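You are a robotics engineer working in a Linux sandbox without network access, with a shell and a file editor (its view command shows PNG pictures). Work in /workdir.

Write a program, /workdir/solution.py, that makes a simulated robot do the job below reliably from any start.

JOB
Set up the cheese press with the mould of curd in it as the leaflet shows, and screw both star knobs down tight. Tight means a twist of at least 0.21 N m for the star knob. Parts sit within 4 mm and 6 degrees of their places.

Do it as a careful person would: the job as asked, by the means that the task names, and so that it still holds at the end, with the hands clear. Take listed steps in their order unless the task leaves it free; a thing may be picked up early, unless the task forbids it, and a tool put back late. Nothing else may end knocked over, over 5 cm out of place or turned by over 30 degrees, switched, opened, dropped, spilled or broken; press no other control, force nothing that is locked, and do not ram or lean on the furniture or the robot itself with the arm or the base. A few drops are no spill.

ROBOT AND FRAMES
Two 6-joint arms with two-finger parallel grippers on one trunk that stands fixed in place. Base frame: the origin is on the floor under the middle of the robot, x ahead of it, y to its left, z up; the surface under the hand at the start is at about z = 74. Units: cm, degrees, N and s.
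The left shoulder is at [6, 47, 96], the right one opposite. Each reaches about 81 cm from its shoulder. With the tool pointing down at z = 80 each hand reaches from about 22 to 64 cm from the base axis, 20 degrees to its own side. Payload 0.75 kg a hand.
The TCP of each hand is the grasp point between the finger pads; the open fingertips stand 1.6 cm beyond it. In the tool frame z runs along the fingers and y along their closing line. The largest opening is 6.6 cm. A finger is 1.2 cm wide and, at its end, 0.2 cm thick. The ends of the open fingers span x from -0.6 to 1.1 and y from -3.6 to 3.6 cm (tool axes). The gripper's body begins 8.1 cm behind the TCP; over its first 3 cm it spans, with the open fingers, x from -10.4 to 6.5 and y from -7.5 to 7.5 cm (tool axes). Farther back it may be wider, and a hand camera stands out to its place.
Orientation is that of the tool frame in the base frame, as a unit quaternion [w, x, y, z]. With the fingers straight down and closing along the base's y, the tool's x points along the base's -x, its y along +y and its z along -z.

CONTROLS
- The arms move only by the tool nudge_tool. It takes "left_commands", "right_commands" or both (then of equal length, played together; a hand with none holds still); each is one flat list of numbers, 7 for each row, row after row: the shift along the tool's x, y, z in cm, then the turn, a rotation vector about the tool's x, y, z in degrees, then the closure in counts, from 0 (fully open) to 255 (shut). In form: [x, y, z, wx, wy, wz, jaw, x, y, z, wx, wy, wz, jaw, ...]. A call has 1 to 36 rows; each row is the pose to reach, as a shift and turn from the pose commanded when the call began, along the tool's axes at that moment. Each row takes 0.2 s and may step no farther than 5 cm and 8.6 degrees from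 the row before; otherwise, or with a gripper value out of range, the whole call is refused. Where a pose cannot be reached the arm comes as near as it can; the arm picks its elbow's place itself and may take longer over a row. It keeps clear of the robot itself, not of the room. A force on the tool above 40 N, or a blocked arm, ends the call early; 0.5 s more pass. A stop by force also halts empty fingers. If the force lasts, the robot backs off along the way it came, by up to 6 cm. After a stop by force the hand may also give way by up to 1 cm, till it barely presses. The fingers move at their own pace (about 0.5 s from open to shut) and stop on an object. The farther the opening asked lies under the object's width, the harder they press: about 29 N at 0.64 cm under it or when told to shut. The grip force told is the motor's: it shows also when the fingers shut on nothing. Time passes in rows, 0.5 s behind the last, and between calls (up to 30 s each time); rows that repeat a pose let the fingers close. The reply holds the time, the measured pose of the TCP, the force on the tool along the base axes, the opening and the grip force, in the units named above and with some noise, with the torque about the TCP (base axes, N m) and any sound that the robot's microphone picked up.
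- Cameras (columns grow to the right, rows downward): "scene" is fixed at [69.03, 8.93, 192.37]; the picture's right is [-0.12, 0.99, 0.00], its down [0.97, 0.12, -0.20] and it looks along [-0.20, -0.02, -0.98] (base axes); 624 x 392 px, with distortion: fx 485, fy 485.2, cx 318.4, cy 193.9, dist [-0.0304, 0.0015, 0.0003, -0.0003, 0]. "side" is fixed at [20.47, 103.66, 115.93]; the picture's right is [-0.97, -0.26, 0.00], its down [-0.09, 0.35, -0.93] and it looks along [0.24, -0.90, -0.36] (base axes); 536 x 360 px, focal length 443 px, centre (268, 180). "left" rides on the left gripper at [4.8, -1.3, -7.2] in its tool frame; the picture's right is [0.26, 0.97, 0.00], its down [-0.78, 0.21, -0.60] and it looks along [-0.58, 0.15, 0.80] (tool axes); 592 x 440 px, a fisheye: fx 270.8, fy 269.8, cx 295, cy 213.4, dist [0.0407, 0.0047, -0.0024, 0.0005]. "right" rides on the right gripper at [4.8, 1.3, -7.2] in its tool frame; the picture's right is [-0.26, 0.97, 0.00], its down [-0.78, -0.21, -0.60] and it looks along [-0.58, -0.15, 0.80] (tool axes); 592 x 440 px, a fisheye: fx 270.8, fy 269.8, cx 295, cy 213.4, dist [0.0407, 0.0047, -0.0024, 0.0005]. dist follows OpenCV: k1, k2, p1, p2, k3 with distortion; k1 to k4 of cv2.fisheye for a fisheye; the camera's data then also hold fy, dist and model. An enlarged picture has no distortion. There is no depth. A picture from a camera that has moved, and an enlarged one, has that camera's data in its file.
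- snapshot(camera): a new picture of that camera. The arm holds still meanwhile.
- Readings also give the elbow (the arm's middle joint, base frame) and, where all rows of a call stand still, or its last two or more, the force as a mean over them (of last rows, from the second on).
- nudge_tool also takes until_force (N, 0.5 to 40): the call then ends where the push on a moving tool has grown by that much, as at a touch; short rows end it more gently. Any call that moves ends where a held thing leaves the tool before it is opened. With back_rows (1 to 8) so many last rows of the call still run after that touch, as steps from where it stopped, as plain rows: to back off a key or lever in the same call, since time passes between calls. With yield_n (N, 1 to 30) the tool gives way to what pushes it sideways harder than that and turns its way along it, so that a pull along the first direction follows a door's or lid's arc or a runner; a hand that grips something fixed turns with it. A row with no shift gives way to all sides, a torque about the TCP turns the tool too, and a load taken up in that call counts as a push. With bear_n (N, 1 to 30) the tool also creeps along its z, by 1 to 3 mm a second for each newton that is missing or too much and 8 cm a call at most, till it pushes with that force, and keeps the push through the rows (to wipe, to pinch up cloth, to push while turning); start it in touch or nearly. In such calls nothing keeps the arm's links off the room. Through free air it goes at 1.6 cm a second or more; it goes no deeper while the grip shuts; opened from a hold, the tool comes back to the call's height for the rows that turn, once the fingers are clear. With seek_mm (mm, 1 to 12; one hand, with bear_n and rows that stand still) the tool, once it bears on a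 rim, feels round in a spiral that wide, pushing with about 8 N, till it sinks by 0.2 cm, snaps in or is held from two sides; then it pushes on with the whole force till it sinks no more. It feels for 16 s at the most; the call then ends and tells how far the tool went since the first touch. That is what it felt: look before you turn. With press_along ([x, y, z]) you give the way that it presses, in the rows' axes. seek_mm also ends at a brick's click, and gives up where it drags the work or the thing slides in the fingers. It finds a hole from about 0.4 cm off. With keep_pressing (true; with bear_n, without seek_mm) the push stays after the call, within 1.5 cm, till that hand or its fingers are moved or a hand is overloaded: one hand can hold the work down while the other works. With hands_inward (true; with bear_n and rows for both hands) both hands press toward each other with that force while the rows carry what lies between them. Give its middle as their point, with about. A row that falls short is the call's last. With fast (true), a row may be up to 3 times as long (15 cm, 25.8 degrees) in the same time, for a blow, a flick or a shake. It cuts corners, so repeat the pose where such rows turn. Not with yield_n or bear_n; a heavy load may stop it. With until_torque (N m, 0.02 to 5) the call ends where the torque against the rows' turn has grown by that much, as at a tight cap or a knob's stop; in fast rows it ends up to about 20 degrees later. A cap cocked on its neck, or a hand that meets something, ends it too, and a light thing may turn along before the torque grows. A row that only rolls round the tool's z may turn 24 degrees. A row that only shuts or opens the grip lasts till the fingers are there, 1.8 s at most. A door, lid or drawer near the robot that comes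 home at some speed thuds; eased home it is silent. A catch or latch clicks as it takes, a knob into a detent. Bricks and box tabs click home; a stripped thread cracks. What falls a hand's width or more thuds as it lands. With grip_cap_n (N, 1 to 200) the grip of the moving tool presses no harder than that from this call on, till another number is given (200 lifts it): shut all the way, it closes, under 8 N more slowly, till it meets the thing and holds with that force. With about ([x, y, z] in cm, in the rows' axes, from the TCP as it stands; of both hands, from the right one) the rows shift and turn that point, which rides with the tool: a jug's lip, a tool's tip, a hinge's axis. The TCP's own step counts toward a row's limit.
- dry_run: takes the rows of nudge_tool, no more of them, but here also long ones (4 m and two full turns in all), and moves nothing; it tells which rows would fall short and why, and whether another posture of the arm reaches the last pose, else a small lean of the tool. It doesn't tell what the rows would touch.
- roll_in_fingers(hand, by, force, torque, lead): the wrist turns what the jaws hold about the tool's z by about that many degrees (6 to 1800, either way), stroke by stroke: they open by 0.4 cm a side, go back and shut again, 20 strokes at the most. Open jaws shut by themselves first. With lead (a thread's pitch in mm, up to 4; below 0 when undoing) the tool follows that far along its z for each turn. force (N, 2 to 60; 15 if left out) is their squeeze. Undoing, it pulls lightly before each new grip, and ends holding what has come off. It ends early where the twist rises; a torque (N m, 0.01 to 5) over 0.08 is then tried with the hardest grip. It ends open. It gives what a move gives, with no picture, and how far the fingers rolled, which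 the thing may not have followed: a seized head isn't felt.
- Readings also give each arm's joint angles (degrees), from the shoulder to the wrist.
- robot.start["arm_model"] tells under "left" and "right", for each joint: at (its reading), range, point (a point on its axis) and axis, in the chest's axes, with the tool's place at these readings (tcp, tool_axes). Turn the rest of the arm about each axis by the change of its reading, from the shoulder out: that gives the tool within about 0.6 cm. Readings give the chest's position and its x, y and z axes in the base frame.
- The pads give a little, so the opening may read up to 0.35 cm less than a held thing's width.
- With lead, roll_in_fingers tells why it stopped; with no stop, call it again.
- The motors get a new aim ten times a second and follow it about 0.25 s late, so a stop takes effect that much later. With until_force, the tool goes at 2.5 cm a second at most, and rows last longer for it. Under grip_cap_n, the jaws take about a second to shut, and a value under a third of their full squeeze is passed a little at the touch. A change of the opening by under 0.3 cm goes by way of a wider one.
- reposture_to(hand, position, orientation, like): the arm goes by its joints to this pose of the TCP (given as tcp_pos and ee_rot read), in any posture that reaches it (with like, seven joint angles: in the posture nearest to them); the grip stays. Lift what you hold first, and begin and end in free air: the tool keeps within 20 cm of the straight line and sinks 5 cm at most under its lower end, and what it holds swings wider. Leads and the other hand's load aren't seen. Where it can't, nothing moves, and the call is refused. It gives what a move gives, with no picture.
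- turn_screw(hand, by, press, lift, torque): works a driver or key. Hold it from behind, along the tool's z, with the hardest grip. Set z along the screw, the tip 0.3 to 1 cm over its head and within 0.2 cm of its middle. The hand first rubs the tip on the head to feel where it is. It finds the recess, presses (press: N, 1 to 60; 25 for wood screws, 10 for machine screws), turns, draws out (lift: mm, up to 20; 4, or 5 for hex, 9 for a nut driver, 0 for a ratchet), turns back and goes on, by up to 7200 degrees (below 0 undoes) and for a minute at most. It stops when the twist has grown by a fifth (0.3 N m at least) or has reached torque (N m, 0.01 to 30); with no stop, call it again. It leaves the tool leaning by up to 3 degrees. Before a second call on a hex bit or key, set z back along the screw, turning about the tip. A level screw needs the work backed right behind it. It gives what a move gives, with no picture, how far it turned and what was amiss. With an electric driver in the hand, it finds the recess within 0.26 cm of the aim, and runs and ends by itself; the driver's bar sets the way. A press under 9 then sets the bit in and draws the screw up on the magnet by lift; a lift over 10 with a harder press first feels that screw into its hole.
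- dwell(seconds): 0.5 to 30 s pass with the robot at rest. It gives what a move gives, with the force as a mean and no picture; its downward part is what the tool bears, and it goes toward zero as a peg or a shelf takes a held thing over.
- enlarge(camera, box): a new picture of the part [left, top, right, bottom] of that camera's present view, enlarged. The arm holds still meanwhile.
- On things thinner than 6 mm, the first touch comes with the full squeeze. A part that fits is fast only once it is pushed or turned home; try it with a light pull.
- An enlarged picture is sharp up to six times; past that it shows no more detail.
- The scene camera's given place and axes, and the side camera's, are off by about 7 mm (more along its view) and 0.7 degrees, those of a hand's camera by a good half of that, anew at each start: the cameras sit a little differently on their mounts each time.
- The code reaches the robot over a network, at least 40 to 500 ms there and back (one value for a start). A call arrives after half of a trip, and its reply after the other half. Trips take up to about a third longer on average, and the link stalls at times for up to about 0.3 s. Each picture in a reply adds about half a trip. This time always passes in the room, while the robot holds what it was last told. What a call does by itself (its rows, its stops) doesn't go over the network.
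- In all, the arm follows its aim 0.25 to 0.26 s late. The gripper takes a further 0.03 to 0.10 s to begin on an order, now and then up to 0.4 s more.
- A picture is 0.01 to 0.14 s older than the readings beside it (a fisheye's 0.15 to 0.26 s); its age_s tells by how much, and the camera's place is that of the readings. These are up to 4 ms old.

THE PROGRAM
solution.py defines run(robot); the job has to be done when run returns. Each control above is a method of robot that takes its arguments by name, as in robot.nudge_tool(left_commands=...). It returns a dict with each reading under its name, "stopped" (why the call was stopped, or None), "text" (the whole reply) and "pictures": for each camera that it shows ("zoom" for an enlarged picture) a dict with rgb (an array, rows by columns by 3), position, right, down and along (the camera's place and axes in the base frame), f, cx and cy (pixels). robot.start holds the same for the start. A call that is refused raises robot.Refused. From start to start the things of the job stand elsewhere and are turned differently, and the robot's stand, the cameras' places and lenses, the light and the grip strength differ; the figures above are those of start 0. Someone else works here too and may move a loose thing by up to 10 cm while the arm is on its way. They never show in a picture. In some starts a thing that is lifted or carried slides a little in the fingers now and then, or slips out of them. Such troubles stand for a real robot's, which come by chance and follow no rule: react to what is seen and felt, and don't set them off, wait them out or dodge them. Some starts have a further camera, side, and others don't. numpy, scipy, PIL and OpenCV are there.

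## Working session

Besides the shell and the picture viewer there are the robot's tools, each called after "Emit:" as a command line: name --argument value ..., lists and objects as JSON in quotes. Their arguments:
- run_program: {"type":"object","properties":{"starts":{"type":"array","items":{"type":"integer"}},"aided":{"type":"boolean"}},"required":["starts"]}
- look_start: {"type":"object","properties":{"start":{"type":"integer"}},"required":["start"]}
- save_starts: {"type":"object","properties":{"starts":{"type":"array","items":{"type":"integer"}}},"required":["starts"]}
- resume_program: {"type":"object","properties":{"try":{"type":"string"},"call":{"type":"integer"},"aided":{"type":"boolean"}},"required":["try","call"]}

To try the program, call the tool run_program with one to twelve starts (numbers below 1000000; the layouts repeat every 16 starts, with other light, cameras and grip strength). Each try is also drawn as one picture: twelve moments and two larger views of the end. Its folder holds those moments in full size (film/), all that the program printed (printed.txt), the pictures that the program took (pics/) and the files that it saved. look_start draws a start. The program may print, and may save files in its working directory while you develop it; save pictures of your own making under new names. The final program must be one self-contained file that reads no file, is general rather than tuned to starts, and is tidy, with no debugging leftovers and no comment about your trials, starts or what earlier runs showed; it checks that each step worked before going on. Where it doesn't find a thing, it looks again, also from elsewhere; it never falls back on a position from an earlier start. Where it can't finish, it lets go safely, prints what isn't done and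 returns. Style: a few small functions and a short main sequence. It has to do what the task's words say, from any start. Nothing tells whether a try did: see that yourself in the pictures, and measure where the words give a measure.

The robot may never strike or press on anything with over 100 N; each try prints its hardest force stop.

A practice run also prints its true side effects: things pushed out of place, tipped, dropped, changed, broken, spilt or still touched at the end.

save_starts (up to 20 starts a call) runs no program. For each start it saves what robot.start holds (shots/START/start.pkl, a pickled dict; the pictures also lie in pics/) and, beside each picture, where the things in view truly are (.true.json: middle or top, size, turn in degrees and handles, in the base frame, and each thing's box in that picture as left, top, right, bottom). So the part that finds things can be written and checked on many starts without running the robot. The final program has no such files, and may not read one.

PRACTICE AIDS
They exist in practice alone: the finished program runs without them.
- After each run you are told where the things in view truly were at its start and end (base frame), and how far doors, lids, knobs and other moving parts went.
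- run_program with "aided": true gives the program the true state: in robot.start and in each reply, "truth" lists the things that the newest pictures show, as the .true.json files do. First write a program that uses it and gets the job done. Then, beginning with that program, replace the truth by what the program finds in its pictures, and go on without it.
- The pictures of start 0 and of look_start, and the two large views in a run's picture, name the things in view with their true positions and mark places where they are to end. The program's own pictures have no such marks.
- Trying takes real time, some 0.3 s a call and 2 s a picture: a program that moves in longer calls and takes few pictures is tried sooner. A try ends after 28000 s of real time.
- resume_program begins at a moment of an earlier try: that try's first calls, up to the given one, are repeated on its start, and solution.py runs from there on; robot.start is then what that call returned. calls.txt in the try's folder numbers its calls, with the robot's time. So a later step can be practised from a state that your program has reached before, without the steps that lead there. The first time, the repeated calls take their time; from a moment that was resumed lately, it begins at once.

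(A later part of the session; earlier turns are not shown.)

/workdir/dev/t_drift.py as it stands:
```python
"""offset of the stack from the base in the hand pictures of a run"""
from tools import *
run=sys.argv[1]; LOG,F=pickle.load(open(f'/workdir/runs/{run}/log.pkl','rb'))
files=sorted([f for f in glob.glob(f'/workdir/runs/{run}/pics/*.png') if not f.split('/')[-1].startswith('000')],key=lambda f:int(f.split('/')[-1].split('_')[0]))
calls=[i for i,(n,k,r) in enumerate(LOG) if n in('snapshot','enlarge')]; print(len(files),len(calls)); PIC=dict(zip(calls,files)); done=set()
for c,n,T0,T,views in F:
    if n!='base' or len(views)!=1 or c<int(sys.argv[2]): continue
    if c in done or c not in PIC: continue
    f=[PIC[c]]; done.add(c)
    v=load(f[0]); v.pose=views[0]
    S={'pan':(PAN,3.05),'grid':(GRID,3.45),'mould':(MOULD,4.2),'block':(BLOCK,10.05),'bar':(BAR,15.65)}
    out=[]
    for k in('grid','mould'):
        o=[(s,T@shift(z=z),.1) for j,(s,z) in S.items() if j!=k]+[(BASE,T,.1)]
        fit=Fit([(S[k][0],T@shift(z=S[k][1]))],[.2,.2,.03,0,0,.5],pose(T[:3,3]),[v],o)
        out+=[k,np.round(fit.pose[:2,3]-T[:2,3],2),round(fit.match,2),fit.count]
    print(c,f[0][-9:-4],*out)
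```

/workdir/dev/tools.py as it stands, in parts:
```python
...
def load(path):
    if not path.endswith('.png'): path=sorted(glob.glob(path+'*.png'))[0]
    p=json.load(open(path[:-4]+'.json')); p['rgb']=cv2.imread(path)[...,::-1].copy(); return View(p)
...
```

View /workdir/runs/034_start84/film.png

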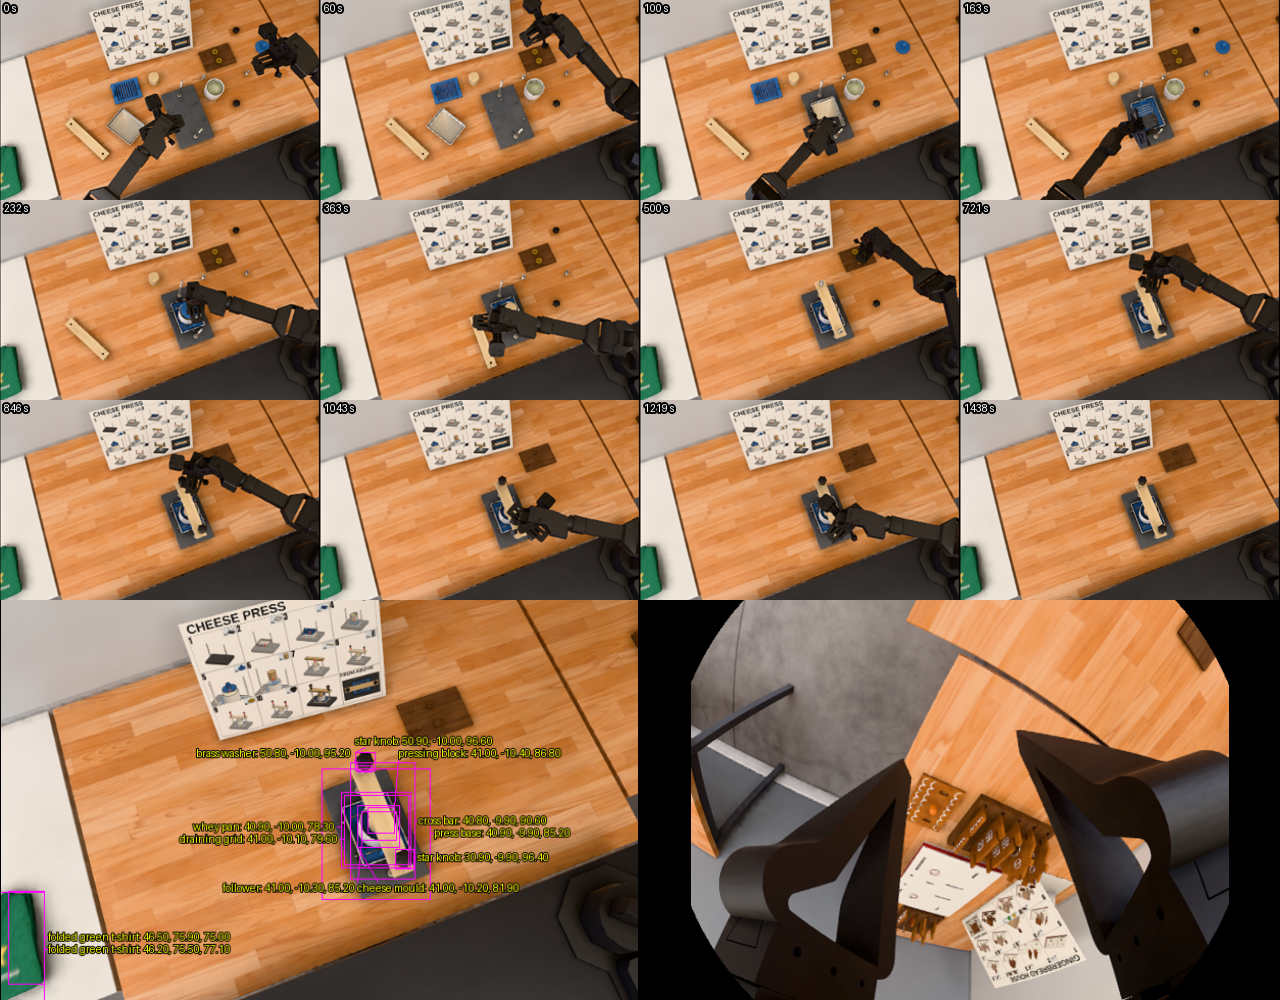

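```bash
cd /workdir && show() { grep -E "PROBE|STROKE|FIRM|TEXT|STOPPED|TROUBLE" runs/$1/log.txt | cut -c1-110 | awk '{ if ($2=="PROBE") {printf "%.0f:%s ", $3, $4; p=1} else if ($2=="STROKE") { if (p) printf "| %s z%s\n", $1, $7; p=0 } else print }'; }; echo 81; show 034_start81 | cut -c1-200; echo 84; show 034_start84 | cut -c1-200;  echo 77; show 034_start77 | cut -c1-200
```

```text
81
18:0.1 8:0.06 -2:0.06 -12:0.08 -22:0.05 -32:0.11 | 575 z21.65
18:0.05 8:0.05 -2:0.03 -12:0.02 -22:0.08 -32:0.05 | 584 z21.63
18:0.02 8:0.01 -2:0.03 -12:0.02 -22:0.08 -32:0.11 | 593 z21.61
18:0.11 8:0.08 -2:0.1 -12:0.04 -22:0.08 -32:0.06 | 602 z21.59
18:0.14 8:0.09 -2:0.02 -12:0.03 -22:0.1 -32:0.07 | 611 z21.57
18:0.09 8:0.05 -2:0.03 -12:0.04 -22:0.1 -32:0.07 | 620 z21.54
622 FIRM False False 1611.13 -8.87
685 FIRM False False 1671.33 -8.67
8:0.05 -2:0.04 -12:0.03 -22:0.06 -32:0.03 | 698 z21.52
18:0.13 8:0.08 -2:0.04 -12:0.0 -22:0.08 -32:0.09 | 707 z21.51
18:0.06 8:0.05 -2:0.02 -12:0.05 -22:0.08 -32:0.07 | 716 z21.48
18:0.07 8:0.07 -2:0.06 -12:0.04 -22:0.02 -32:0.07 | 725 z21.46
18:0.06 8:0.07 -2:0.04 -12:0.04 -22:0.05 -32:0.08 | 734 z21.44
19:0.07 8:0.08 -2:0.03 -12:0.04 -22:0.04 -32:0.09 | 743 z21.42
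745 FIRM False False 349.3 -10.7
48:0.14 38:0.26 28:0.24 19:0.4 9:0.46 | 758 z21.62
763 FIRM True False 47.81 29.15
17:0.09 7:0.08 -3:0.05 -13:0.06 -23:0.08 -33:0.07 | 782 z21.42
17:0.13 7:0.04 -3:0.03 -12:0.06 -22:0.05 -32:0.12 | 791 z21.4
17:0.05 8:0.09 -3:0.04 -12:0.09 -23:0.12 -32:0.08 | 800 z21.38
18:0.09 8:0.06 -2:0.07 -12:0.06 -22:0.09 -33:0.11 | 809 z21.36
17:0.07 7:0.11 -3:0.09 -13:0.08 -22:0.11 -33:0.14 | 818 z21.34
17:0.13 7:0.11 -3:0.04 -13:0.07 -23:0.11 -33:0.09 | 827 z21.32
829 FIRM False False 359.94 -0.06
19:0.23 10:0.43 | 839 z21.59
844 FIRM True True 18.29 0.99
18:0.06 7:0.13 -3:0.06 -13:0.12 -23:0.1 -33:0.11 | 859 z21.29
18:0.13 7:0.13 -3:0.1 -12:0.12 -23:0.12 -32:0.13 | 868 z21.27
17:0.12 8:0.13 -2:0.1 -12:0.12 -23:0.16 -33:0.16 | 877 z21.25
18:0.16 8:0.24 -2:0.26 -12:0.38 -22:0.28 -32:0.3 | 886 z21.23
19:0.45 | 890 z21.21
895 FIRM True False 248.34 15.28
17:0.09 8:0.36 -2:0.28 -13:0.2 -22:0.37 -32:0.24 -42:0.19 -52:0.31 -62:0.28 | 912 z21.64
49:0.19 39:0.22 30:0.31 19:0.22 9:0.17 -0:0.41 | 921 z21.61
926 FIRM True True 147.23 4.25
2:0.12 -7:0.43 | 943 z21.16
948 FIRM True True 19.24 0.02
13:0.14 4:0.34 -6:0.3 -17:0.16 -26:0.3 -36:0.28 -47:0.18 -57:0.04 | 966 z21.62
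-7:0.13 -17:0.1 -27:0.08 -37:0.13 -47:0.09 -57:0.13 -67:0.1 | 976 z21.59
44:0.11 33:0.13 24:0.12 13:0.14 4:0.15 -6:0.08 -16:0.12 -27:0.15 -37:0.11 -47:0.1 -57:0.1 -67:0.13 | 991 z21.57
44:0.12 34:0.13 24:0.13 14:0.14 4:0.16 -6:0.08 -16:0.14 -26:0.14 -36:0.16 -46:0.18 -56:0.18 -66:0.17 | 1006 z21.53
44:0.2 34:0.14 24:0.19 14:0.16 5:0.16 -6:0.2 -16:0.17 -25:0.44 | 1017 z21.48
1022 FIRM True False 467.37 29.67
2:0.18 -7:0.53 | 1037 z21.24
1042 FIRM True True 19.0 0.1
43:0.16 35:0.48 | 1052 z21.48
1057 FIRM True True 18.38 -0.01
2:0.15 -7:0.47 | 1067 z21.22
1072 FIRM True True 18.96 -0.03
44:0.16 34:0.5 | 1082 z21.47
1087 FIRM True True 18.48 -0.02
84
18:0.02 8:0.05 -2:0.04 -12:0.03 -22:0.08 -33:0.06 | 568 z21.64
17:0.02 7:0.07 -2:0.05 -12:0.07 -23:0.06 -32:0.07 | 577 z21.62
17:0.04 7:0.06 -2:0.1 -13:0.03 -22:0.05 -32:0.07 | 586 z21.6
18:0.04 8:0.03 -2:0.04 -12:0.1 -22:0.12 -33:0.1 | 595 z21.58
597 FIRM False False 1590.07 -29.93
661 FIRM False False 1649.65 29.65
3:0.03 -7:0.03 -17:0.08 -27:0.05 -37:0.09 | 674 z21.57
13:0.09 3:0.11 -7:0.14 -16:0.33 -26:0.43 | 682 z21.56
687 FIRM True False 100.06 -21.39
44:0.03 34:0.05 24:0.02 14:0.01 4:0.01 -6:-0.04 -16:0.07 -26:0.07 -36:0.02 -46:0.05 -56:0.03 -66:0.08 | 707 z21.62
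44:0.07 34:0.08 24:0.03 14:0.07 4:0.07 -6:0.1 -15:0.03 -26:0.03 -35:0.05 -46:0.05 -56:0.04 -66:0.06 | 722 z21.58
45:0.07 35:0.06 25:0.04 15:0.08 5:0.08 -5:0.08 -15:0.07 -25:0.07 -35:0.07 -45:0.02 -55:0.07 -65:0.03 | 737 z21.53
45:0.05 35:0.06 25:0.08 15:0.09 5:0.08 -5:0.1 -15:0.04 -25:0.07 -35:0.03 -45:0.06 -55:0.07 -65:0.06 | 752 z21.49
754 FIRM False False 479.09 -0.91
-34:0.29 | 763 z21.59
17:0.49 | 767 z21.59
772 FIRM True True 18.28 3.53
46:0.03 36:0.05 26:0.04 16:0.05 6:0.07 -4:0.08 -14:0.05 -25:0.07 -35:0.03 -45:0.07 -54:0.06 -64:0.06 | 792 z21.45
46:0.07 36:0.06 26:0.09 16:0.11 6:0.12 -4:0.11 -14:0.1 -22:0.42 | 803 z21.41
808 FIRM True False 197.48 14.54
-36:0.38 | 822 z21.52
16:0.47 | 826 z21.52
831 FIRM True True 16.52 2.25
32:0.35 23:0.63 | 841 z21.38
846 FIRM True True 17.3 -0.0
21:0.43 | 859 z21.52
864 FIRM True True 8.81 0.82
32:0.34 23:0.62 | 874 z21.39
879 FIRM True True 17.13 0.01
77
229 TROUBLE the cross bar is not seen where it should be
49:0.04 38:0.1 29:0.04 18:0.08 9:0.08 -1:0.03 -12:0.03 -21:0.04 -31:0.09 -42:0.04 -51:0.01 -62:0.03 | 557 z21.65
559 FIRM False False 1678.92 -1.08
19:0.12 9:0.06 -2:0.07 -12:0.04 -22:0.09 -32:0.1 | 658 z21.63
19:0.13 9:0.09 -1:0.02 -11:0.08 -21:0.1 -31:0.1 | 667 z21.61
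19:0.16 9:0.1 -1:0.05 -11:0.06 -21:0.09 -31:0.13 | 676 z21.59
19:0.16 9:0.1 -1:0.08 -11:0.05 -21:0.1 -32:0.12 | 685 z21.57
19:0.11 9:0.09 -1:0.05 -12:0.05 -21:0.1 -32:0.12 | 694 z21.55
19:0.03 9:0.07 -1:0.04 -11:0.05 -21:0.11 -31:0.15 | 703 z21.53
19:0.07 9:0.1 -1:0.07 -11:0.09 -21:0.12 -31:0.12 | 712 z21.51
714 FIRM False False 1618.27 -1.73
37:0.05 27:0.03 18:0.05 7:0.05 -2:0.02 -13:0.07 -23:0.07 -33:0.04 -42:0.07 -52:0.07 -62:0.07 | 736 z21.56
48:0.07 38:0.07 28:0.06 18:0.03 8:0.06 -2:0.05 -12:0.03 -22:0.07 -32:0.06 -42:0.05 -52:0.05 -62:0.06 | 751 z21.52
48:0.05 38:0.04 28:0.03 18:0.03 8:0.04 -2:0.09 -12:0.07 -22:0.08 -32:0.09 -42:0.07 -52:0.04 -62:0.1 | 767 z21.48
769 FIRM False False 349.4 -10.6
3:0.09 -7:0.06 -17:0.07 -27:0.11 | 781 z21.55
-37:0.14 | 785 z21.53
14:0.12 3:0.07 -7:0.07 -17:0.13 -27:0.12 -37:0.11 | 794 z21.53
13:0.1 3:0.08 -7:-0.01 -18:0.12 -28:0.09 | 802 z21.51
-38:0.12 | 806 z21.49
12:0.11 2:0.05 -8:0.05 -18:0.11 -28:0.07 | 814 z21.49
23:0.14 13:0.13 3:0.07 -7:0.03 -17:0.11 -28:0.18 | 823 z21.47
-38:0.17 | 827 z21.45
12:0.14 2:0.12 -8:0.04 -19:0.13 -28:0.13 | 835 z21.44
837 FIRM False False 341.41 -18.59
49:0.11 39:0.13 29:0.11 19:0.11 9:0.08 -1:0.13 -11:0.11 -21:0.11 -31:0.11 -41:0.13 -51:0.1 -61:0.12 | 861 z21.44
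50:0.13 40:0.16 30:0.13 20:0.15 10:0.18 1:0.52 | 871 z21.4
876 FIRM True False 176.98 -10.59
21:0.19 11:0.16 1:0.14 -10:0.01 -19:0.17 -29:0.19 | 890 z21.35
21:0.21 11:0.15 1:0.11 -9:0.04 -19:0.15 -29:0.12 | 899 z21.33
21:0.18 11:0.18 1:0.18 -10:0.17 -19:0.51 | 907 z21.31
912 FIRM True False 169.66 -16.07
1:0.5 | 921 z21.35
926 FIRM True True 8.19 0.04
-23:0.43 | 940 z21.33
945 FIRM True True 9.62 -0.32
0:0.46 | 958 z21.4
963 FIRM True True 8.25 -0.08
-23:0.49 | 981 z21.31
986 FIRM True True 9.79 0.01
```

```bash
cd /workdir && for s in 68 69 72 75 76 77 78 80 81 82 83 84; do echo "== $s"; grep -E "PLAN (spring|washer|star)|LOWER|PULL|PUT" runs/034_start$s/log.txt | awk '/PLAN/{p=$0; sub(/.* to /,"",p); n=$3; side=$0; sub(/.*\] (left|right)/,"",side); next} /LOWER/{if(n) print n,p,$0}' | grep -v "74\. \]\|74\.\]" | cut -c1-100; done | head -120; cat dev/show.sh dev/mont.py
```

```text
== 68
spring [ 29.95 -11.19  91.75] 305 LOWER True [ 0.01 -0.13 -0.01] elbow 86.2 F 3.5
spring [ 49.95 -11.4   91.75] 342 LOWER True [ 0.05 -0.01 -0.07] elbow 62.8 F 4.6
washer [ 29.95 -11.19  94.95] 384 LOWER True [0.02 0.   0.1 ] elbow 83.2 F 3.0
washer [ 49.95 -11.4   94.95] 428 LOWER True [0.06 0.02 0.25] elbow 58.3 F 2.5
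star [ 29.95 -11.19  96.05] 464 LOWER True [ 0.07 -0.01  0.04] elbow 78.7 F 12.4
star [ 49.95 -11.4   96.05] 503 LOWER True [-0.08  0.    0.15] elbow 56.8 F 5.3
== 69
spring [ 34.47 -13.89  91.75] 326 LOWER True [-0.02 -0.06 -0.17] elbow 111.0 F 2.2
spring [ 54.15 -10.32  91.75] 359 LOWER True [ 0.01  0.08 -0.36] elbow 64.4 F 3.1
washer [ 34.47 -13.89  94.95] 388 LOWER True [-0.01  0.11 -0.15] elbow 84.7 F 1.0
washer [ 54.15 -10.32  94.95] 420 LOWER True [0.03 0.04 0.07] elbow 59.6 F 1.8
star [ 34.47 -13.89  96.05] 448 LOWER True [-0.11  0.01  0.04] elbow 102.3 F 8.6
star [ 54.15 -10.32  96.05] 477 LOWER True [ 0.01 -0.    0.09] elbow 56.6 F 9.3
== 72
spring [ 43.48 -13.19  91.75] 279 LOWER True [ 0.13 -0.01 -0.14] elbow 62.3 F 3.3
spring [44.08  6.8  91.75] 319 LOWER True [-0.05  0.07 -0.23] elbow 61.3 F 3.2
washer [ 43.48 -13.19  94.95] 358 LOWER True [-0.04  0.01 -0.19] elbow 78.3 F 1.5
washer [44.08  6.8  94.95] 394 LOWER True [ 0.01  0.02 -0.17] elbow 56.6 F -0.1
star [ 43.48 -13.19  96.05] 425 LOWER True [ 0.02  0.02 -0.04] elbow 58.7 F 8.8
star [44.08  6.8  96.05] 476 LOWER True [ 0.07  0.06 -0.05] elbow 50.7 F 5.2
== 75
spring [51.08  4.79 91.75] 299 LOWER False [0.06 0.03 4.74] elbow 57.9 F 5.8
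spring [51.08  4.79 91.75] 306 LOWER False [ 0.   -0.08  4.57] elbow 54.7 F 3.2
spring [51.08  4.79 91.75] 319 LOWER True [-0.12  0.    0.31] elbow 61.5 F 6.5
spring [32.34 11.78 91.75] 357 LOWER True [-0.04 -0.03 -0.13] elbow 61.3 F 2.9
washer [51.08  4.79 94.95] 384 LOWER False [ 0.09 -0.02  1.5 ] elbow 53.1 F 8.2
washer [51.08  4.79 94.95] 395 LOWER False [-0.03 -0.24  1.51] elbow 54.7 F 7.5
washer [51.08  4.79 94.95] 401 LOWER True [ 0.04 -0.1  -0.04] elbow 54.9 F -0.9
washer [32.34 11.78 94.95] 432 LOWER True [ 0.09  0.01 -0.03] elbow 57.3 F 0.7
star [51.08  4.79 96.05] 520 LOWER True [0.07 0.04 0.05] elbow 54.3 F 5.1
star [32.34 11.78 96.05] 554 LOWER True [ 0.11 -0.04  0.18] elbow 71.2 F 7.5
== 76
spring [ 31.04 -13.52  91.75] 309 LOWER True [ 0.07  0.13 -0.06] elbow 95.1 F 11.0
spring [ 51.04 -13.01  91.75] 342 LOWER True [-0.06 -0.1  -0.3 ] elbow 61.9 F 3.1
washer [ 31.04 -13.52  94.95] 372 LOWER True [ 0.08 -0.05 -0.17] elbow 91.8 F 1.9
washer [ 51.04 -13.01  94.95] 407 LOWER True [-0.01 -0.09  0.12] elbow 61.8 F 0.5
star [ 31.04 -13.52  96.05] 438 LOWER True [ 0.1  -0.05  0.  ] elbow 88.6 F 6.2
star [ 51.04 -13.01  96.05] 470 LOWER True [-0.09  0.04 -0.01] elbow 52.8 F -1.3
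== 77
spring [38.61 -9.76 91.75] 301 LOWER True [ 0.12  0.04 -0.15] elbow 69.0 F 3.3
spring [58.03 -4.96 91.75] 345 LOWER True [-0.11 -0.05 -0.35] elbow 60.4 F 3.5
washer [38.61 -9.76 94.95] 381 LOWER True [ 0.04 -0.03 -0.31] elbow 67.4 F 0.7
washer [58.03 -4.96 94.95] 416 LOWER True [-0.07 -0.09 -0.11] elbow 59.5 F 0.3
star [38.61 -9.76 96.05] 448 LOWER True [-0.06 -0.08  0.13] elbow 63.2 F 11.8
star [58.03 -4.96 96.05] 480 LOWER True [-0.02  0.03  0.17] elbow 49.1 F 3.0
== 78
spring [54.28 -6.45 91.75] 279 LOWER False [-0.09  0.01  4.76] elbow 54.7 F 7.0
spring [54.28 -6.45 91.75] 289 LOWER True [ 0.23 -0.25  0.01] elbow 61.2 F 6.5
spring [53.07 13.51 91.75] 354 LOWER True [ 0.09  0.01 -0.14] elbow 65.3 F 3.8
washer [54.28 -6.45 94.95] 388 LOWER True [ 0.03 -0.12 -0.12] elbow 53.6 F 1.4
washer [35.   0.  74.4] 422 LOWER True [ 0.31  0.28 -0.31] elbow 54.7 F 8.2
washer [53.07 13.51 94.95] 449 LOWER True [ 0.03 -0.    0.06] elbow 67.6 F 1.4
washer [53.07 13.51 94.95] 482 LOWER True [-0.04 -0.08  0.04] elbow 71.8 F 2.4
star [54.28 -6.45 96.05] 518 LOWER True [ 0.03 -0.04  0.34] elbow 62.7 F 5.3
star [53.07 13.51 96.05] 585 LOWER True [-0.08  0.06  0.13] elbow 60.0 F 7.3
== 80
spring [51.92 -0.23 91.75] 321 LOWER True [-0.05  0.   -0.05] elbow 64.7 F 4.0
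spring [53.5  19.71 91.75] 357 LOWER True [0.01 0.03 0.14] elbow 73.4 F 2.8
washer [51.92 -0.23 94.95] 392 LOWER True [ 0.03  0.04 -0.01] elbow 57.0 F 0.0
washer [31.   0.  74.4] 418 LOWER True [ 0.11  0.12 -0.01] elbow 71.0 F 7.9
washer [53.5  19.71 94.95] 451 LOWER True [ 0.01  0.06 -0.09] elbow 61.4 F 1.8
star [51.92 -0.23 96.05] 486 LOWER True [ 0.19 -0.13  0.36] elbow 59.1 F 6.5
star [53.5  19.71 96.05] 521 LOWER True [-0.03  0.02 -0.04] elbow 80.5 F 5.4
== 81
spring [32.37 -7.59 91.75] 306 LOWER True [0.13 0.08 0.  ] elbow 76.5 F 2.1
spring [52.25 -5.42 91.75] 342 LOWER True [ 0.03 -0.02 -0.21] elbow 61.8 F 3.3
washer [32.37 -7.59 94.95] 371 LOWER True [-0.03  0.03  0.06] elbow 72.7 F 0.7
washer [52.25 -5.42 94.95] 400 LOWER True [ 0.06 -0.05 -0.02] elbow 57.0 F 1.6
star [32.37 -7.59 96.05] 429 LOWER True [-0.05 -0.04  0.14] elbow 67.1 F 8.5
star [52.25 -5.42 96.05] 461 LOWER True [0.07 0.09 0.33] elbow 60.3 F 6.7
star [52.25 -5.42 96.05] 472 LOWER True [ 0.05 -0.06  0.07] elbow 68.0 F 2.2
== 82
spring [ 56.   -18.76  91.75] 290 LOWER True [ 0.2   0.25 -0.  ] elbow 88.0 F 8.1
spring [55.24  1.22 91.75] 323 LOWER False [0.02 0.04 4.6 ] elbow 51.8 F 7.6
spring [55.24  1.22 91.75] 337 LOWER True [ 0.14 -0.05 -0.18] elbow 63.0 F 3.6
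washer [ 56.   -18.76  94.95] 367 LOWER True [-0.03  0.03 -0.17] elbow 61.7 F 0.9
washer [55.24  1.22 94.95] 403 LOWER True [-0.08  0.03 -0.16] elbow 60.9 F 0.8
star [ 56.   -18.76  96.05] 432 LOWER True [-0.02  0.02  0.07] elbow 56.6 F 2.7
star [55.24  1.22 96.05] 462 LOWER True [-0.04  0.01  0.03] elbow 49.7 F 5.1
== 83
spring [ 30.15 -13.79  91.75] 307 LOWER False [0.01 0.06 4.49] elbow 81.9 F 9.8
spring [ 30.15 -13.79  91.75] 318 LOWER True [-0.07  0.17 -0.08] elbow 89.8 F 3.5
spring [49.71 -9.64 91.75] 351 LOWER True [ 0.02  0.01 -0.22] elbow 61.4 F 3.1
washer [ 30.15 -13.79  94.95] 379 LOWER True [-0.04  0.02 -0.23] elbow 91.6 F 0.2
washer [49.71 -9.64 94.95] 410 LOWER True [0.01 0.09 0.  ] elbow 59.5 F 2.3
star [ 30.15 -13.79  96.05] 439 LOWER True [0.05 0.02 0.15] elbow 85.0 F 8.1
star [49.71 -9.64 96.05] 470 LOWER True [-0.05  0.09  0.09] elbow 54.1 F 1.2
== 84
spring [ 31.72 -10.28  91.75] 294 LOWER True [ 0.02  0.05 -0.  ] elbow 87.5 F 10.3
spring [ 51.72 -10.44  91.75] 330 LOWER True [0.06 0.06 0.33] elbow 63.0 F 15.8
washer [ 31.72 -10.28  94.95] 359 LOWER True [-0.04  0.01  0.04] elbow 84.4 F 4.8
washer [ 51.72 -10.44  94.95] 390 LOWER True [-0.08  0.09  0.01] elbow 59.0 F 1.9
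star [ 31.72 -10.28  96.05] 418 LOWER True [0.04 0.02 0.08] elbow 79.7 F 6.5
star [ 51.72 -10.44  96.05] 454 LOWER True [-0.02 -0.03 -0.03] elbow 58.0 F 4.2
#!/bin/bash
# show.sh [run folder] [extra grep -v patterns]
d=${1:-$(ls -d /workdir/runs/* | tail -1)}; shift
grep -v -e 'calib miss' -e 'fit base' "$@" $d/log.txt | sed 's/  */ /g; s/ sd \[.*//; s/\[ /[/g; s/ \]/]/g' | cut -c1-170
import cv2, numpy as np, sys, glob
def mont(ims,cols,w=420,h=None,out='/tmp/a.png',labels=None):
    h=h or w; T=[]
    for k,im in enumerate(ims):
        if isinstance(im,str): im=cv2.imread(im)
        s=min(w/im.shape[1],h/im.shape[0]); im=cv2.resize(im,None,fx=s,fy=s,interpolation=cv2.INTER_AREA if s<1 else cv2.INTER_CUBIC)
        o=np.zeros((h,w,3),np.uint8); o[:im.shape[0],:im.shape[1]]=im[:h,:w]
        if labels: cv2.putText(o,str(labels[k]),(4,16),0,.55,(0,255,0),2)
        T.append(o)
    while len(T)%cols: T.append(np.zeros((h,w,3),np.uint8))
    cv2.imwrite(out,np.vstack([np.hstack(T[i:i+cols]) for i in range(0,len(T),cols)]))
if __name__=='__main__':
    d=sys.argv[1]; cols=int(sys.argv[2]); w,h=map(int,sys.argv[3].split('x')); ns=sys.argv[4:]
    fs=[sorted(glob.glob(f'/workdir/{d if "/" in d else "runs/"+d}/pics/{int(n):03d}_*.png'))[0] for n in ns]
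    mont(fs,cols,w,h,labels=ns)
```

```bash
cd /workdir && grep -n "PROBE" runs/034_start81/log.txt | awk -F: '{print $2}' | awk '$1>=900 && $1<=980' | cut -c1-90; ls runs/034_start84/pics | tail -60 | tr '\n' ' '
```

```text
904 PROBE 17.18 0.09 3.1 [2.6, 3.8, -6.4]
905 PROBE 8.16 0.36 3.1 [6.4, 7.7, 0.0]
906 PROBE -2.24 0.28 3.16 [3.1, 7.8, -1.8]
907 PROBE -12.81 0.2 3.13 [-0.8, -2.6, 0.1]
908 PROBE -21.9 0.37 3.09 [4.2, 3.5, -3.2]
909 PROBE -31.91 0.24 3.18 [2.3, -1.4, -7.1]
910 PROBE -42.49 0.19 3.17 [3.7, 5.5, 1.6]
911 PROBE -51.98 0.31 3.08 [5.0, 6.1, -6.5]
912 PROBE -61.78 0.28 3.15 [2.8, 3.0, 2.0]
916 PROBE 49.11 0.19 3.19 [5.5, 5.7, -0.5]
917 PROBE 39.08 0.22 3.07 [0.2, -0.8, 2.9]
918 PROBE 29.59 0.31 3.15 [5.3, 6.7, -1.1]
919 PROBE 19.28 0.22 3.21 [-4.2, -5.2, 0.4]
920 PROBE 8.97 0.17 3.1 [1.3, -1.9, 7.4]
921 PROBE -0.43 0.41 3.15 [4.9, 3.6, -1.2]
942 PROBE 2.05 0.12 3.12 [6.8, 4.2, -0.2]
943 PROBE -7.27 0.43 3.11 [-5.6, -5.5, -0.3]
959 PROBE 12.86 0.14 3.12 [3.8, 8.7, 0.2]
960 PROBE 3.76 0.34 3.12 [4.3, 8.5, 0.1]
961 PROBE -6.42 0.3 3.18 [4.7, 7.3, -0.9]
962 PROBE -16.83 0.16 3.14 [3.3, 7.0, -0.2]
963 PROBE -26.22 0.3 3.1 [2.0, 6.6, -4.1]
964 PROBE -36.31 0.28 3.18 [-0.7, 0.8, 5.6]
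965 PROBE -46.89 0.18 3.13 [5.9, 10.4, 1.3]
966 PROBE -56.9 0.04 3.13 [6.2, 9.1, -0.2]
970 PROBE -6.82 0.13 3.12 [4.4, 4.3, 0.3]
971 PROBE -17.01 0.1 3.12 [3.2, 1.6, -4.6]
972 PROBE -26.8 0.08 3.12 [5.4, 2.0, 11.5]
973 PROBE -36.99 0.13 3.12 [0.3, -3.1, 7.0]
974 PROBE -46.58 0.09 3.12 [-0.9, -4.3, 12.9]
975 PROBE -56.89 0.13 3.12 [4.0, 3.0, 1.7]
976 PROBE -66.89 0.1 3.12 [2.2, 0.7, -2.4]
980 PROBE 43.6 0.11 3.12 [7.4, 7.5, 1.5]
722_right.json 722_right.png 723_zoom.json 723_zoom.png 743_right.json 743_right.png 744_zoom.json 744_zoom.png 748_right.json 748_right.png 749_zoom.json 749_zoom.png 817_right.json 817_right.png 818_zoom.json 818_zoom.png 831_right.json 831_right.png 832_zoom.json 832_zoom.png 836_right.json 836_right.png 837_zoom.json 837_zoom.png 867_right.json 867_right.png 868_zoom.json 868_zoom.png 872_right.json 872_right.png 873_zoom.json 873_zoom.png 891_right.json 891_right.png 892_zoom.json 892_zoom.png 896_right.json 896_right.png 897_zoom.json 897_zoom.png 906_right.json 906_right.png 907_zoom.json 907_zoom.png 911_right.json 911_right.png 912_zoom.json 912_zoom.png 924_right.json 924_right.png 925_zoom.json 925_zoom.png 929_right.json 929_right.png 930_zoom.json 930_zoom.png 940_right.json 940_right.png 941_zoom.json 941_zoom.png 
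```

```bash
cd /workdir && ls; ls start0 start0/pics | head -30; f=$(ls shots/*/pics/*scene*.true.json 2>/dev/null | head -1); echo $f; python3 -c "
import json,sys
d=json.load(open('$f')); print(type(d)); 
for t in (d if isinstance(d,list) else d.get('things',d)): print(t)
" | cut -c1-260 | head -24; cd dev; timeout 400 python3 t_drift.py 034_start84 200 | grep -v "0.0 0 mould" | cut -c1-100
```

```text
__pycache__
data
dev
pics
runs
shots
solution.py
src
start0
start0:
pics

start0/pics:
000_left.json
000_left.png
000_right.json
000_right.png
000_scene.json
000_scene.png
000_side.json
000_side.png
shots/0/pics/000_scene.true.json
<class 'dict'>
{'name': 'press base', 'centre': [51.7, 9.1, 85.2], 'size': [26.0, 16.0, 22.5], 'yaw': -95.0, 'tilt': 0, 'foot_top_z': [74.0, 96.5], 'box': [273, 182, 391, 269]}
{'name': 'whey pan', 'centre': [39.0, 34.9, 75.2], 'size': [14.0, 11.0, 2.4], 'yaw': 7.0, 'tilt': 0, 'foot_top_z': [74.0, 76.4], 'box': [418, 158, 467, 216]}
{'name': 'draining grid', 'centre': [59.7, 36.3, 76.1], 'size': [13.1, 10.1, 4.2], 'yaw': -81.0, 'tilt': 0, 'foot_top_z': [74.0, 78.2], 'box': [412, 250, 470, 295]}
{'name': 'cheese mould', 'centre': [73.1, -33.5, 77.6], 'size': [8.2, 8.2, 7.2], 'yaw': -21.0, 'tilt': 0, 'foot_top_z': [74.0, 81.2], 'box': [116, 273, 162, 310]}
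{'name': 'follower', 'centre': [37.7, -28.2, 76.0], 'size': [7.2, 7.2, 4.0], 'yaw': -100.0, 'tilt': 0, 'foot_top_z': [74.0, 78.0], 'box': [178, 139, 207, 167]}
{'name': 'pressing block', 'centre': [29.5, -9.1, 76.8], 'size': [4.8, 4.8, 5.6], 'yaw': -40.0, 'tilt': 0, 'foot_top_z': [74.0, 79.6], 'box': [260, 115, 281, 141]}
{'name': 'cross bar', 'centre': [42.2, 50.5, 75.0], 'size': [24.0, 4.0, 2.0], 'yaw': -16.0, 'tilt': 0, 'foot_top_z': [74.0, 76.0], 'box': [479, 160, 529, 257]}
{'name': 'spring', 'centre': [39.3, -4.4, 75.6], 'size': [1.6, 1.6, 3.2], 'yaw': -119.0, 'tilt': 0, 'foot_top_z': [74.0, 77.2], 'box': [280, 165, 288, 174]}
{'name': 'brass washer', 'centre': [58.1, -16.8, 76.0], 'size': [2.8, 2.8, 0.5], 'yaw': -97.0, 'tilt': 0, 'foot_top_z': [75.8, 76.3], 'box': [216, 232, 228, 244]}
{'name': 'spring', 'centre': [66.0, 11.5, 75.6], 'size': [1.6, 1.6, 3.2], 'yaw': -151.0, 'tilt': 0, 'foot_top_z': [74.0, 77.2], 'box': [332, 283, 339, 290]}
{'name': 'brass washer', 'centre': [53.1, -16.2, 76.0], 'size': [2.8, 2.8, 0.5], 'yaw': -97.0, 'tilt': 0, 'foot_top_z': [75.8, 76.3], 'box': [222, 212, 234, 224]}
{'name': 'star knob', 'centre': [67.9, -21.1, 75.1], 'size': [3.3, 3.3, 2.3], 'yaw': 33.0, 'tilt': 0, 'foot_top_z': [74.0, 76.3], 'box': [191, 269, 206, 284]}
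{'name': 'star knob', 'centre': [37.5, -14.4, 75.1], 'size': [3.3, 3.3, 2.3], 'yaw': 32.0, 'tilt': 0, 'foot_top_z': [74.0, 76.3], 'box': [239, 151, 252, 165]}
{'name': 'peg board', 'centre': [55.6, -17.0, 75.2], 'size': [11.0, 16.0, 2.4], 'yaw': 173.0, 'tilt': 0, 'foot_top_z': [74.0, 76.4], 'box': [187, 200, 261, 258]}
152 152
253 _zoom grid [ 0.05 -0.08] 0.58 115 mould [-0.19  0.21] 0.4 95
255 right grid [-0.05 -0.36] 0.38 56 mould [-0.12 -0.57] 0.29 75
258 right grid [-0.   -0.37] 0.39 49 mould [-0.03 -0.22] 0.3 69
267 right grid [ 0.11 -0.34] 0.85 55 mould [-0.01 -0.2 ] 0.74 76
282 _zoom grid [ 0.05 -0.11] 0.62 115 mould [-0.02 -0.15] 0.61 95
284 right grid [-0.04  0.08] 0.8 68 mould [ 0.03 -0.18] 0.65 38
288 right grid [-0.02  0.1 ] 0.79 66 mould [ 0.23 -0.45] 0.75 30
298 right grid [-0.02  0.1 ] 0.76 76 mould [ 0.05 -0.16] 0.65 45
318 _zoom grid [ 0.05 -0.12] 0.68 115 mould [-0.02 -0.16] 0.65 95
320 right grid [-0.16 -0.32] 0.28 68 mould [-0.32 -0.03] 0.46 79
324 right grid [ 0.14 -0.3 ] 0.32 57 mould [-0.    0.17] 0.42 78
334 right grid [ 0.17 -0.03] 0.59 63 mould [-0.03 -0.17] 0.76 80
350 _zoom grid [ 0.05 -0.12] 0.54 115 mould [-0.02 -0.13] 0.53 95
352 right grid [0.08 0.11] 0.79 116 mould [ 0.05 -0.16] 0.72 61
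356 right grid [0.02 0.09] 0.77 116 mould [ 0.08 -0.18] 0.74 61
363 right grid [0.06 0.09] 0.82 112 mould [ 0.06 -0.17] 0.71 61
381 _zoom grid [ 0.05 -0.11] 0.68 115 mould [-0.02 -0.16] 0.65 95
410 _zoom grid [ 0.05 -0.12] 0.59 115 mould [-0.01 -0.15] 0.54 95
412 right grid [0.18 0.18] 0.85 56 mould [ 0.13 -0.11] 0.53 66
416 right grid [0.16 0.18] 0.86 55 mould [ 0.21 -0.09] 0.47 58
439 _zoom grid [ 0.01 -0.11] 0.68 115 mould [-0.02 -0.17] 0.65 95
601 right grid [ 0.15 -0.27] 0.51 62 mould [0.11 0.29] 0.52 79
691 right grid [ 0.19 -0.23] 0.83 66 mould [ 0.15 -0.21] 0.65 61
776 right grid [ 0.2  -0.22] 0.85 55 mould [ 0.15 -0.2 ] 0.66 62
807 right grid [0.19 0.17] 0.75 56 mould [ 0.05 -0.29] 0.3 63
835 right grid [ 0.24 -0.25] 0.84 52 mould [ 0.08 -0.18] 0.47 71
845 right grid [-0.25 -0.34] 0.58 56 mould [ 0.12 -0.2 ] 0.71 78
868 right grid [ 0.24 -0.25] 0.77 57 mould [ 0.16 -0.22] 0.53 71
878 right grid [-0.21 -0.39] 0.57 56 mould [ 0.  -0.1] 0.65 78
```

```bash
cd /workdir && python3 dev/mont.py 034_start84 4 400x330 743 744 748 749 831 832 867 868 && echo ok
```

```text
ok
```

View /tmp/a.png

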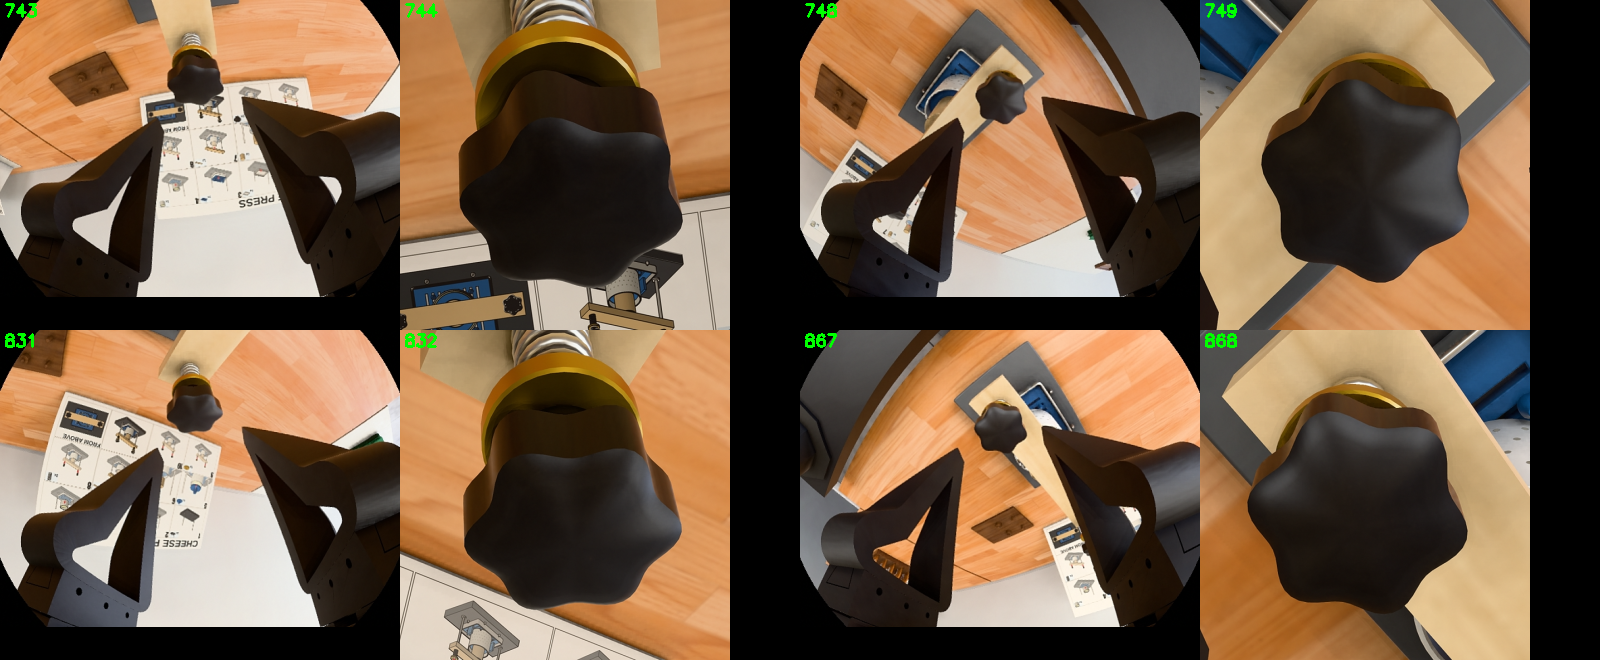

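```bash
cd /workdir; sed -n '/PLAN mould/,/PLAN cross/p' runs/034_start84/log.txt | grep -v -e 'calib miss' -e 'fit base' | sed 's/  */ /g; s/ sd \[.*//; s/\[ /[/g; s/ \]/]/g' | cut -c1-130 | grep -v -e "fit follower" -e "fit mould" | tail -75
```

```text
102 PLAN mould [48.67 -26.18 74.] right lean 0.0 cost 0.54 grip [-1.67 -3.6 7.35] to [41.72 -10.36 78.3]
103 jaw 1.9 -> 1.91
108 moved [0.07 0.05 -0. -0. -0.43 0.21] F [1.5, 1.2, 1.7]
108 settled [0.07 0.05 -0. -0. -0.43 0.21]
109 moved [0.01 0.02 0.04 0.08 -0.18 0.02] F [1.7, 1.1, 3.1]
109 settled [0.01 0.02 0.04 0.08 -0.18 0.02]
110 jaw 0 -> 0.4
111 moved [0.26 0.09 0.42 0.25 -0.55 -0.19] F [-1.1, 0.1, -6.9]
115 PRESS 0.8 472 True [0. -0. 0. 0. 0. 0.02]
118 moved [0.04 0.05 0.29 0.18 -0.21 -0.04] F [1.4, 1.2, 0.0]
120 settled [0.05 0.03 0.32 0.32 -0.26 -0.03]
121 moved [0.14 0.01 0.22 0.33 -0.26 -0.11] F [1.2, 0.8, 0.2]
122 moved [0.07 -0.03 0.18 0. -0.43 0.26] F [-0.1, 1.2, -0.3]
123 moved [-0.09 -0.06 -0.28 -0.07 -0.09 0.19] F [0.8, -0.8, 9.3]
123 LOWER True [0.09 0.06 0.03] elbow 84.6 F 9.3
129 settled [-0.03 -0.06 -0.09 -0.29 0.69 -0.03]
129 CENTRED [0.03 0.06 0.12] F [7.7, 4.7, 9.5]
130 jaw 1.9 -> 1.86
131 moved [-0.01 -0.03 -0.15 -0.08 0.06 -0.02] F [0.0, -0.7, -3.6]
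133 PUT 4
133 CHECKPOINT 133 mould
133 PLAN follower [61.24 -58.95 74.] right lean 0.0 cost 1.26 grip [-0.34 -0.09 3.8] to [41.72 -10.36 83.3]
134 jaw 3.8 -> 3.79
138 moved [-0.04 0.05 0. -0.1 0.24 0.13] F [2.6, -0.5, 1.9]
138 settled [-0.04 0.05 0. -0.1 0.24 0.13]
139 moved [0.1 0.1 0.13 0.04 0. 0.18] F [-1.8, -0.1, 0.7]
141 moved [-0.15 -0.02 -0.35 -0.08 0.33 0.05] F [0.9, 0.1, -2.7]
142 moved [-0. 0.12 -0.01 0.31 -0.06 -0.13] F [-1.0, 0.4, 1.9]
144 settled [0.03 0.11 0.08 0.29 -0.16 -0.03]
145 jaw 0 -> 2.06
146 moved [-0.16 0.05 -0.19 0.18 0.37 0.16] F [-1.3, -0.8, -4.2]
150 PRESS 0.81 444 True [0. -0. 0. 0. 0. 0.02]
153 moved [0.07 -0.05 0.04 -0.02 0.14 0.01] F [1.8, 2.0, 1.8]
161 settled [-0.09 0.03 0.45 0.27 -0.74 0.08]
162 moved [-0.02 0.02 -0.06 0.04 -0.13 -0.02] F [0.9, 1.8, 2.2]
163 moved [-0.01 -0.1 -0.38 -0.18 0.08 -0.13] F [1.6, -0.3, 9.9]
163 LOWER True [0.01 0.1 0.13] elbow 74.8 F 9.9
169 settled [0.03 -0.05 0.05 0.07 -0.07 0.]
169 CENTRED [-0.03 0.05 0.08] F [1.5, 2.3, 9.1]
170 jaw 3.8 -> 3.74
171 moved [-0.08 0.13 -0.11 -0.22 0.49 0.09] F [-1.5, -0.3, -4.1]
173 PUT 5
173 CHECKPOINT 173 follower
173 PLAN pressing block [63.37 -2.29 74.] right lean 55.0 cost 41.26 grip [-0.15 -0.25 4.83] to [41.72 -10.36 84.1]
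174 jaw 6.4 -> 6.36
178 fit pressing block match 0.78 n 62 moved [-0.1 -0.14 0. 0. 0. 0.]
178 fit pressing block match 0.77 n 62 moved [-0.1 -0.14 0. 0. 0. 0.]
179 moved [0.12 0. 0.09 0.01 -0.21 -0.43] F [1.8, 1.6, 1.2]
179 settled [0.12 0. 0.09 0.01 -0.21 -0.43]
180 moved [-0.02 -0.09 -0.01 -0.03 -0.09 -0.1] F [-7.5, -4.0, 3.6]
180 settled [-0.02 -0.09 -0.01 -0.03 -0.09 -0.1]
181 jaw 0 -> 4.66
182 moved [0.04 0. -0.08 0.18 0.05 -0.22] F [9.6, 5.6, -5.2]
185 fit pressing block match 0.84 n 51 moved [0.02 -0.02 -0.06 0.13 0.41 0.21]
185 fit pressing block match 0.84 n 51 moved [0.02 -0.01 -0.05 0.12 0.41 0.64]
187 PRESS 0.81 509 True [0. -0. 0. 0. 0. 0.01]
190 fit pressing block match 0.68 n 80 moved [-0.05 0.03 -0.72 -0.23 1.83 -0.04]
190 fit pressing block match 0.74 n 82 moved [-0.32 -0.02 -0.59 -0.37 1.05 0.01]
191 moved [-0.07 0.07 -0.08 -0.04 0.29 0.11] F [0.2, 0.5, 1.1]
194 fit pressing block match 0.69 n 80 moved [-0.06 0.03 -0.71 -0.23 1.83 -0.06]
194 fit pressing block match 0.76 n 82 moved [-0.3 -0.01 -0.58 -0.3 1.05 0.5]
199 settled [0.05 0.01 0.34 0.29 -0.29 -0.2]
201 moved [-0.05 -0.08 -0.08 -0.02 -0.1 -0.21] F [0.5, 0.3, 1.4]
202 moved [-0.06 -0.17 -0.3 -0.32 -0.06 -0.22] F [0.2, 0.6, 3.4]
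202 LOWER True [0.06 0.17 0.05] elbow 95.6 F 3.4
212 settled [0.06 0.11 0.05 -0.32 -0.33 0.02]
212 CENTRED [-0.06 -0.11 -0.] F [-0.2, -0.9, 5.4]
213 jaw 6.4 -> 6.44
214 moved [0.01 -0.07 -0.06 0.13 0.19 -0.11] F [-0.3, -0.8, -2.9]
216 fit pressing block match 0.74 n 62 moved [0.05 0. -0.11 -0.15 -0.02 0.]
216 fit pressing block match 0.73 n 62 moved [0.05 -0.01 -0.1 -0.22 -0.05 -0.03]
216 PUT 6
216 CHECKPOINT 216 pressing block
216 PLAN cross bar [47.63 35.13 74.] left lean 0.0 cost 1.06 grip [-1.65 0. 2.2] to [35. 4. 74.]
```

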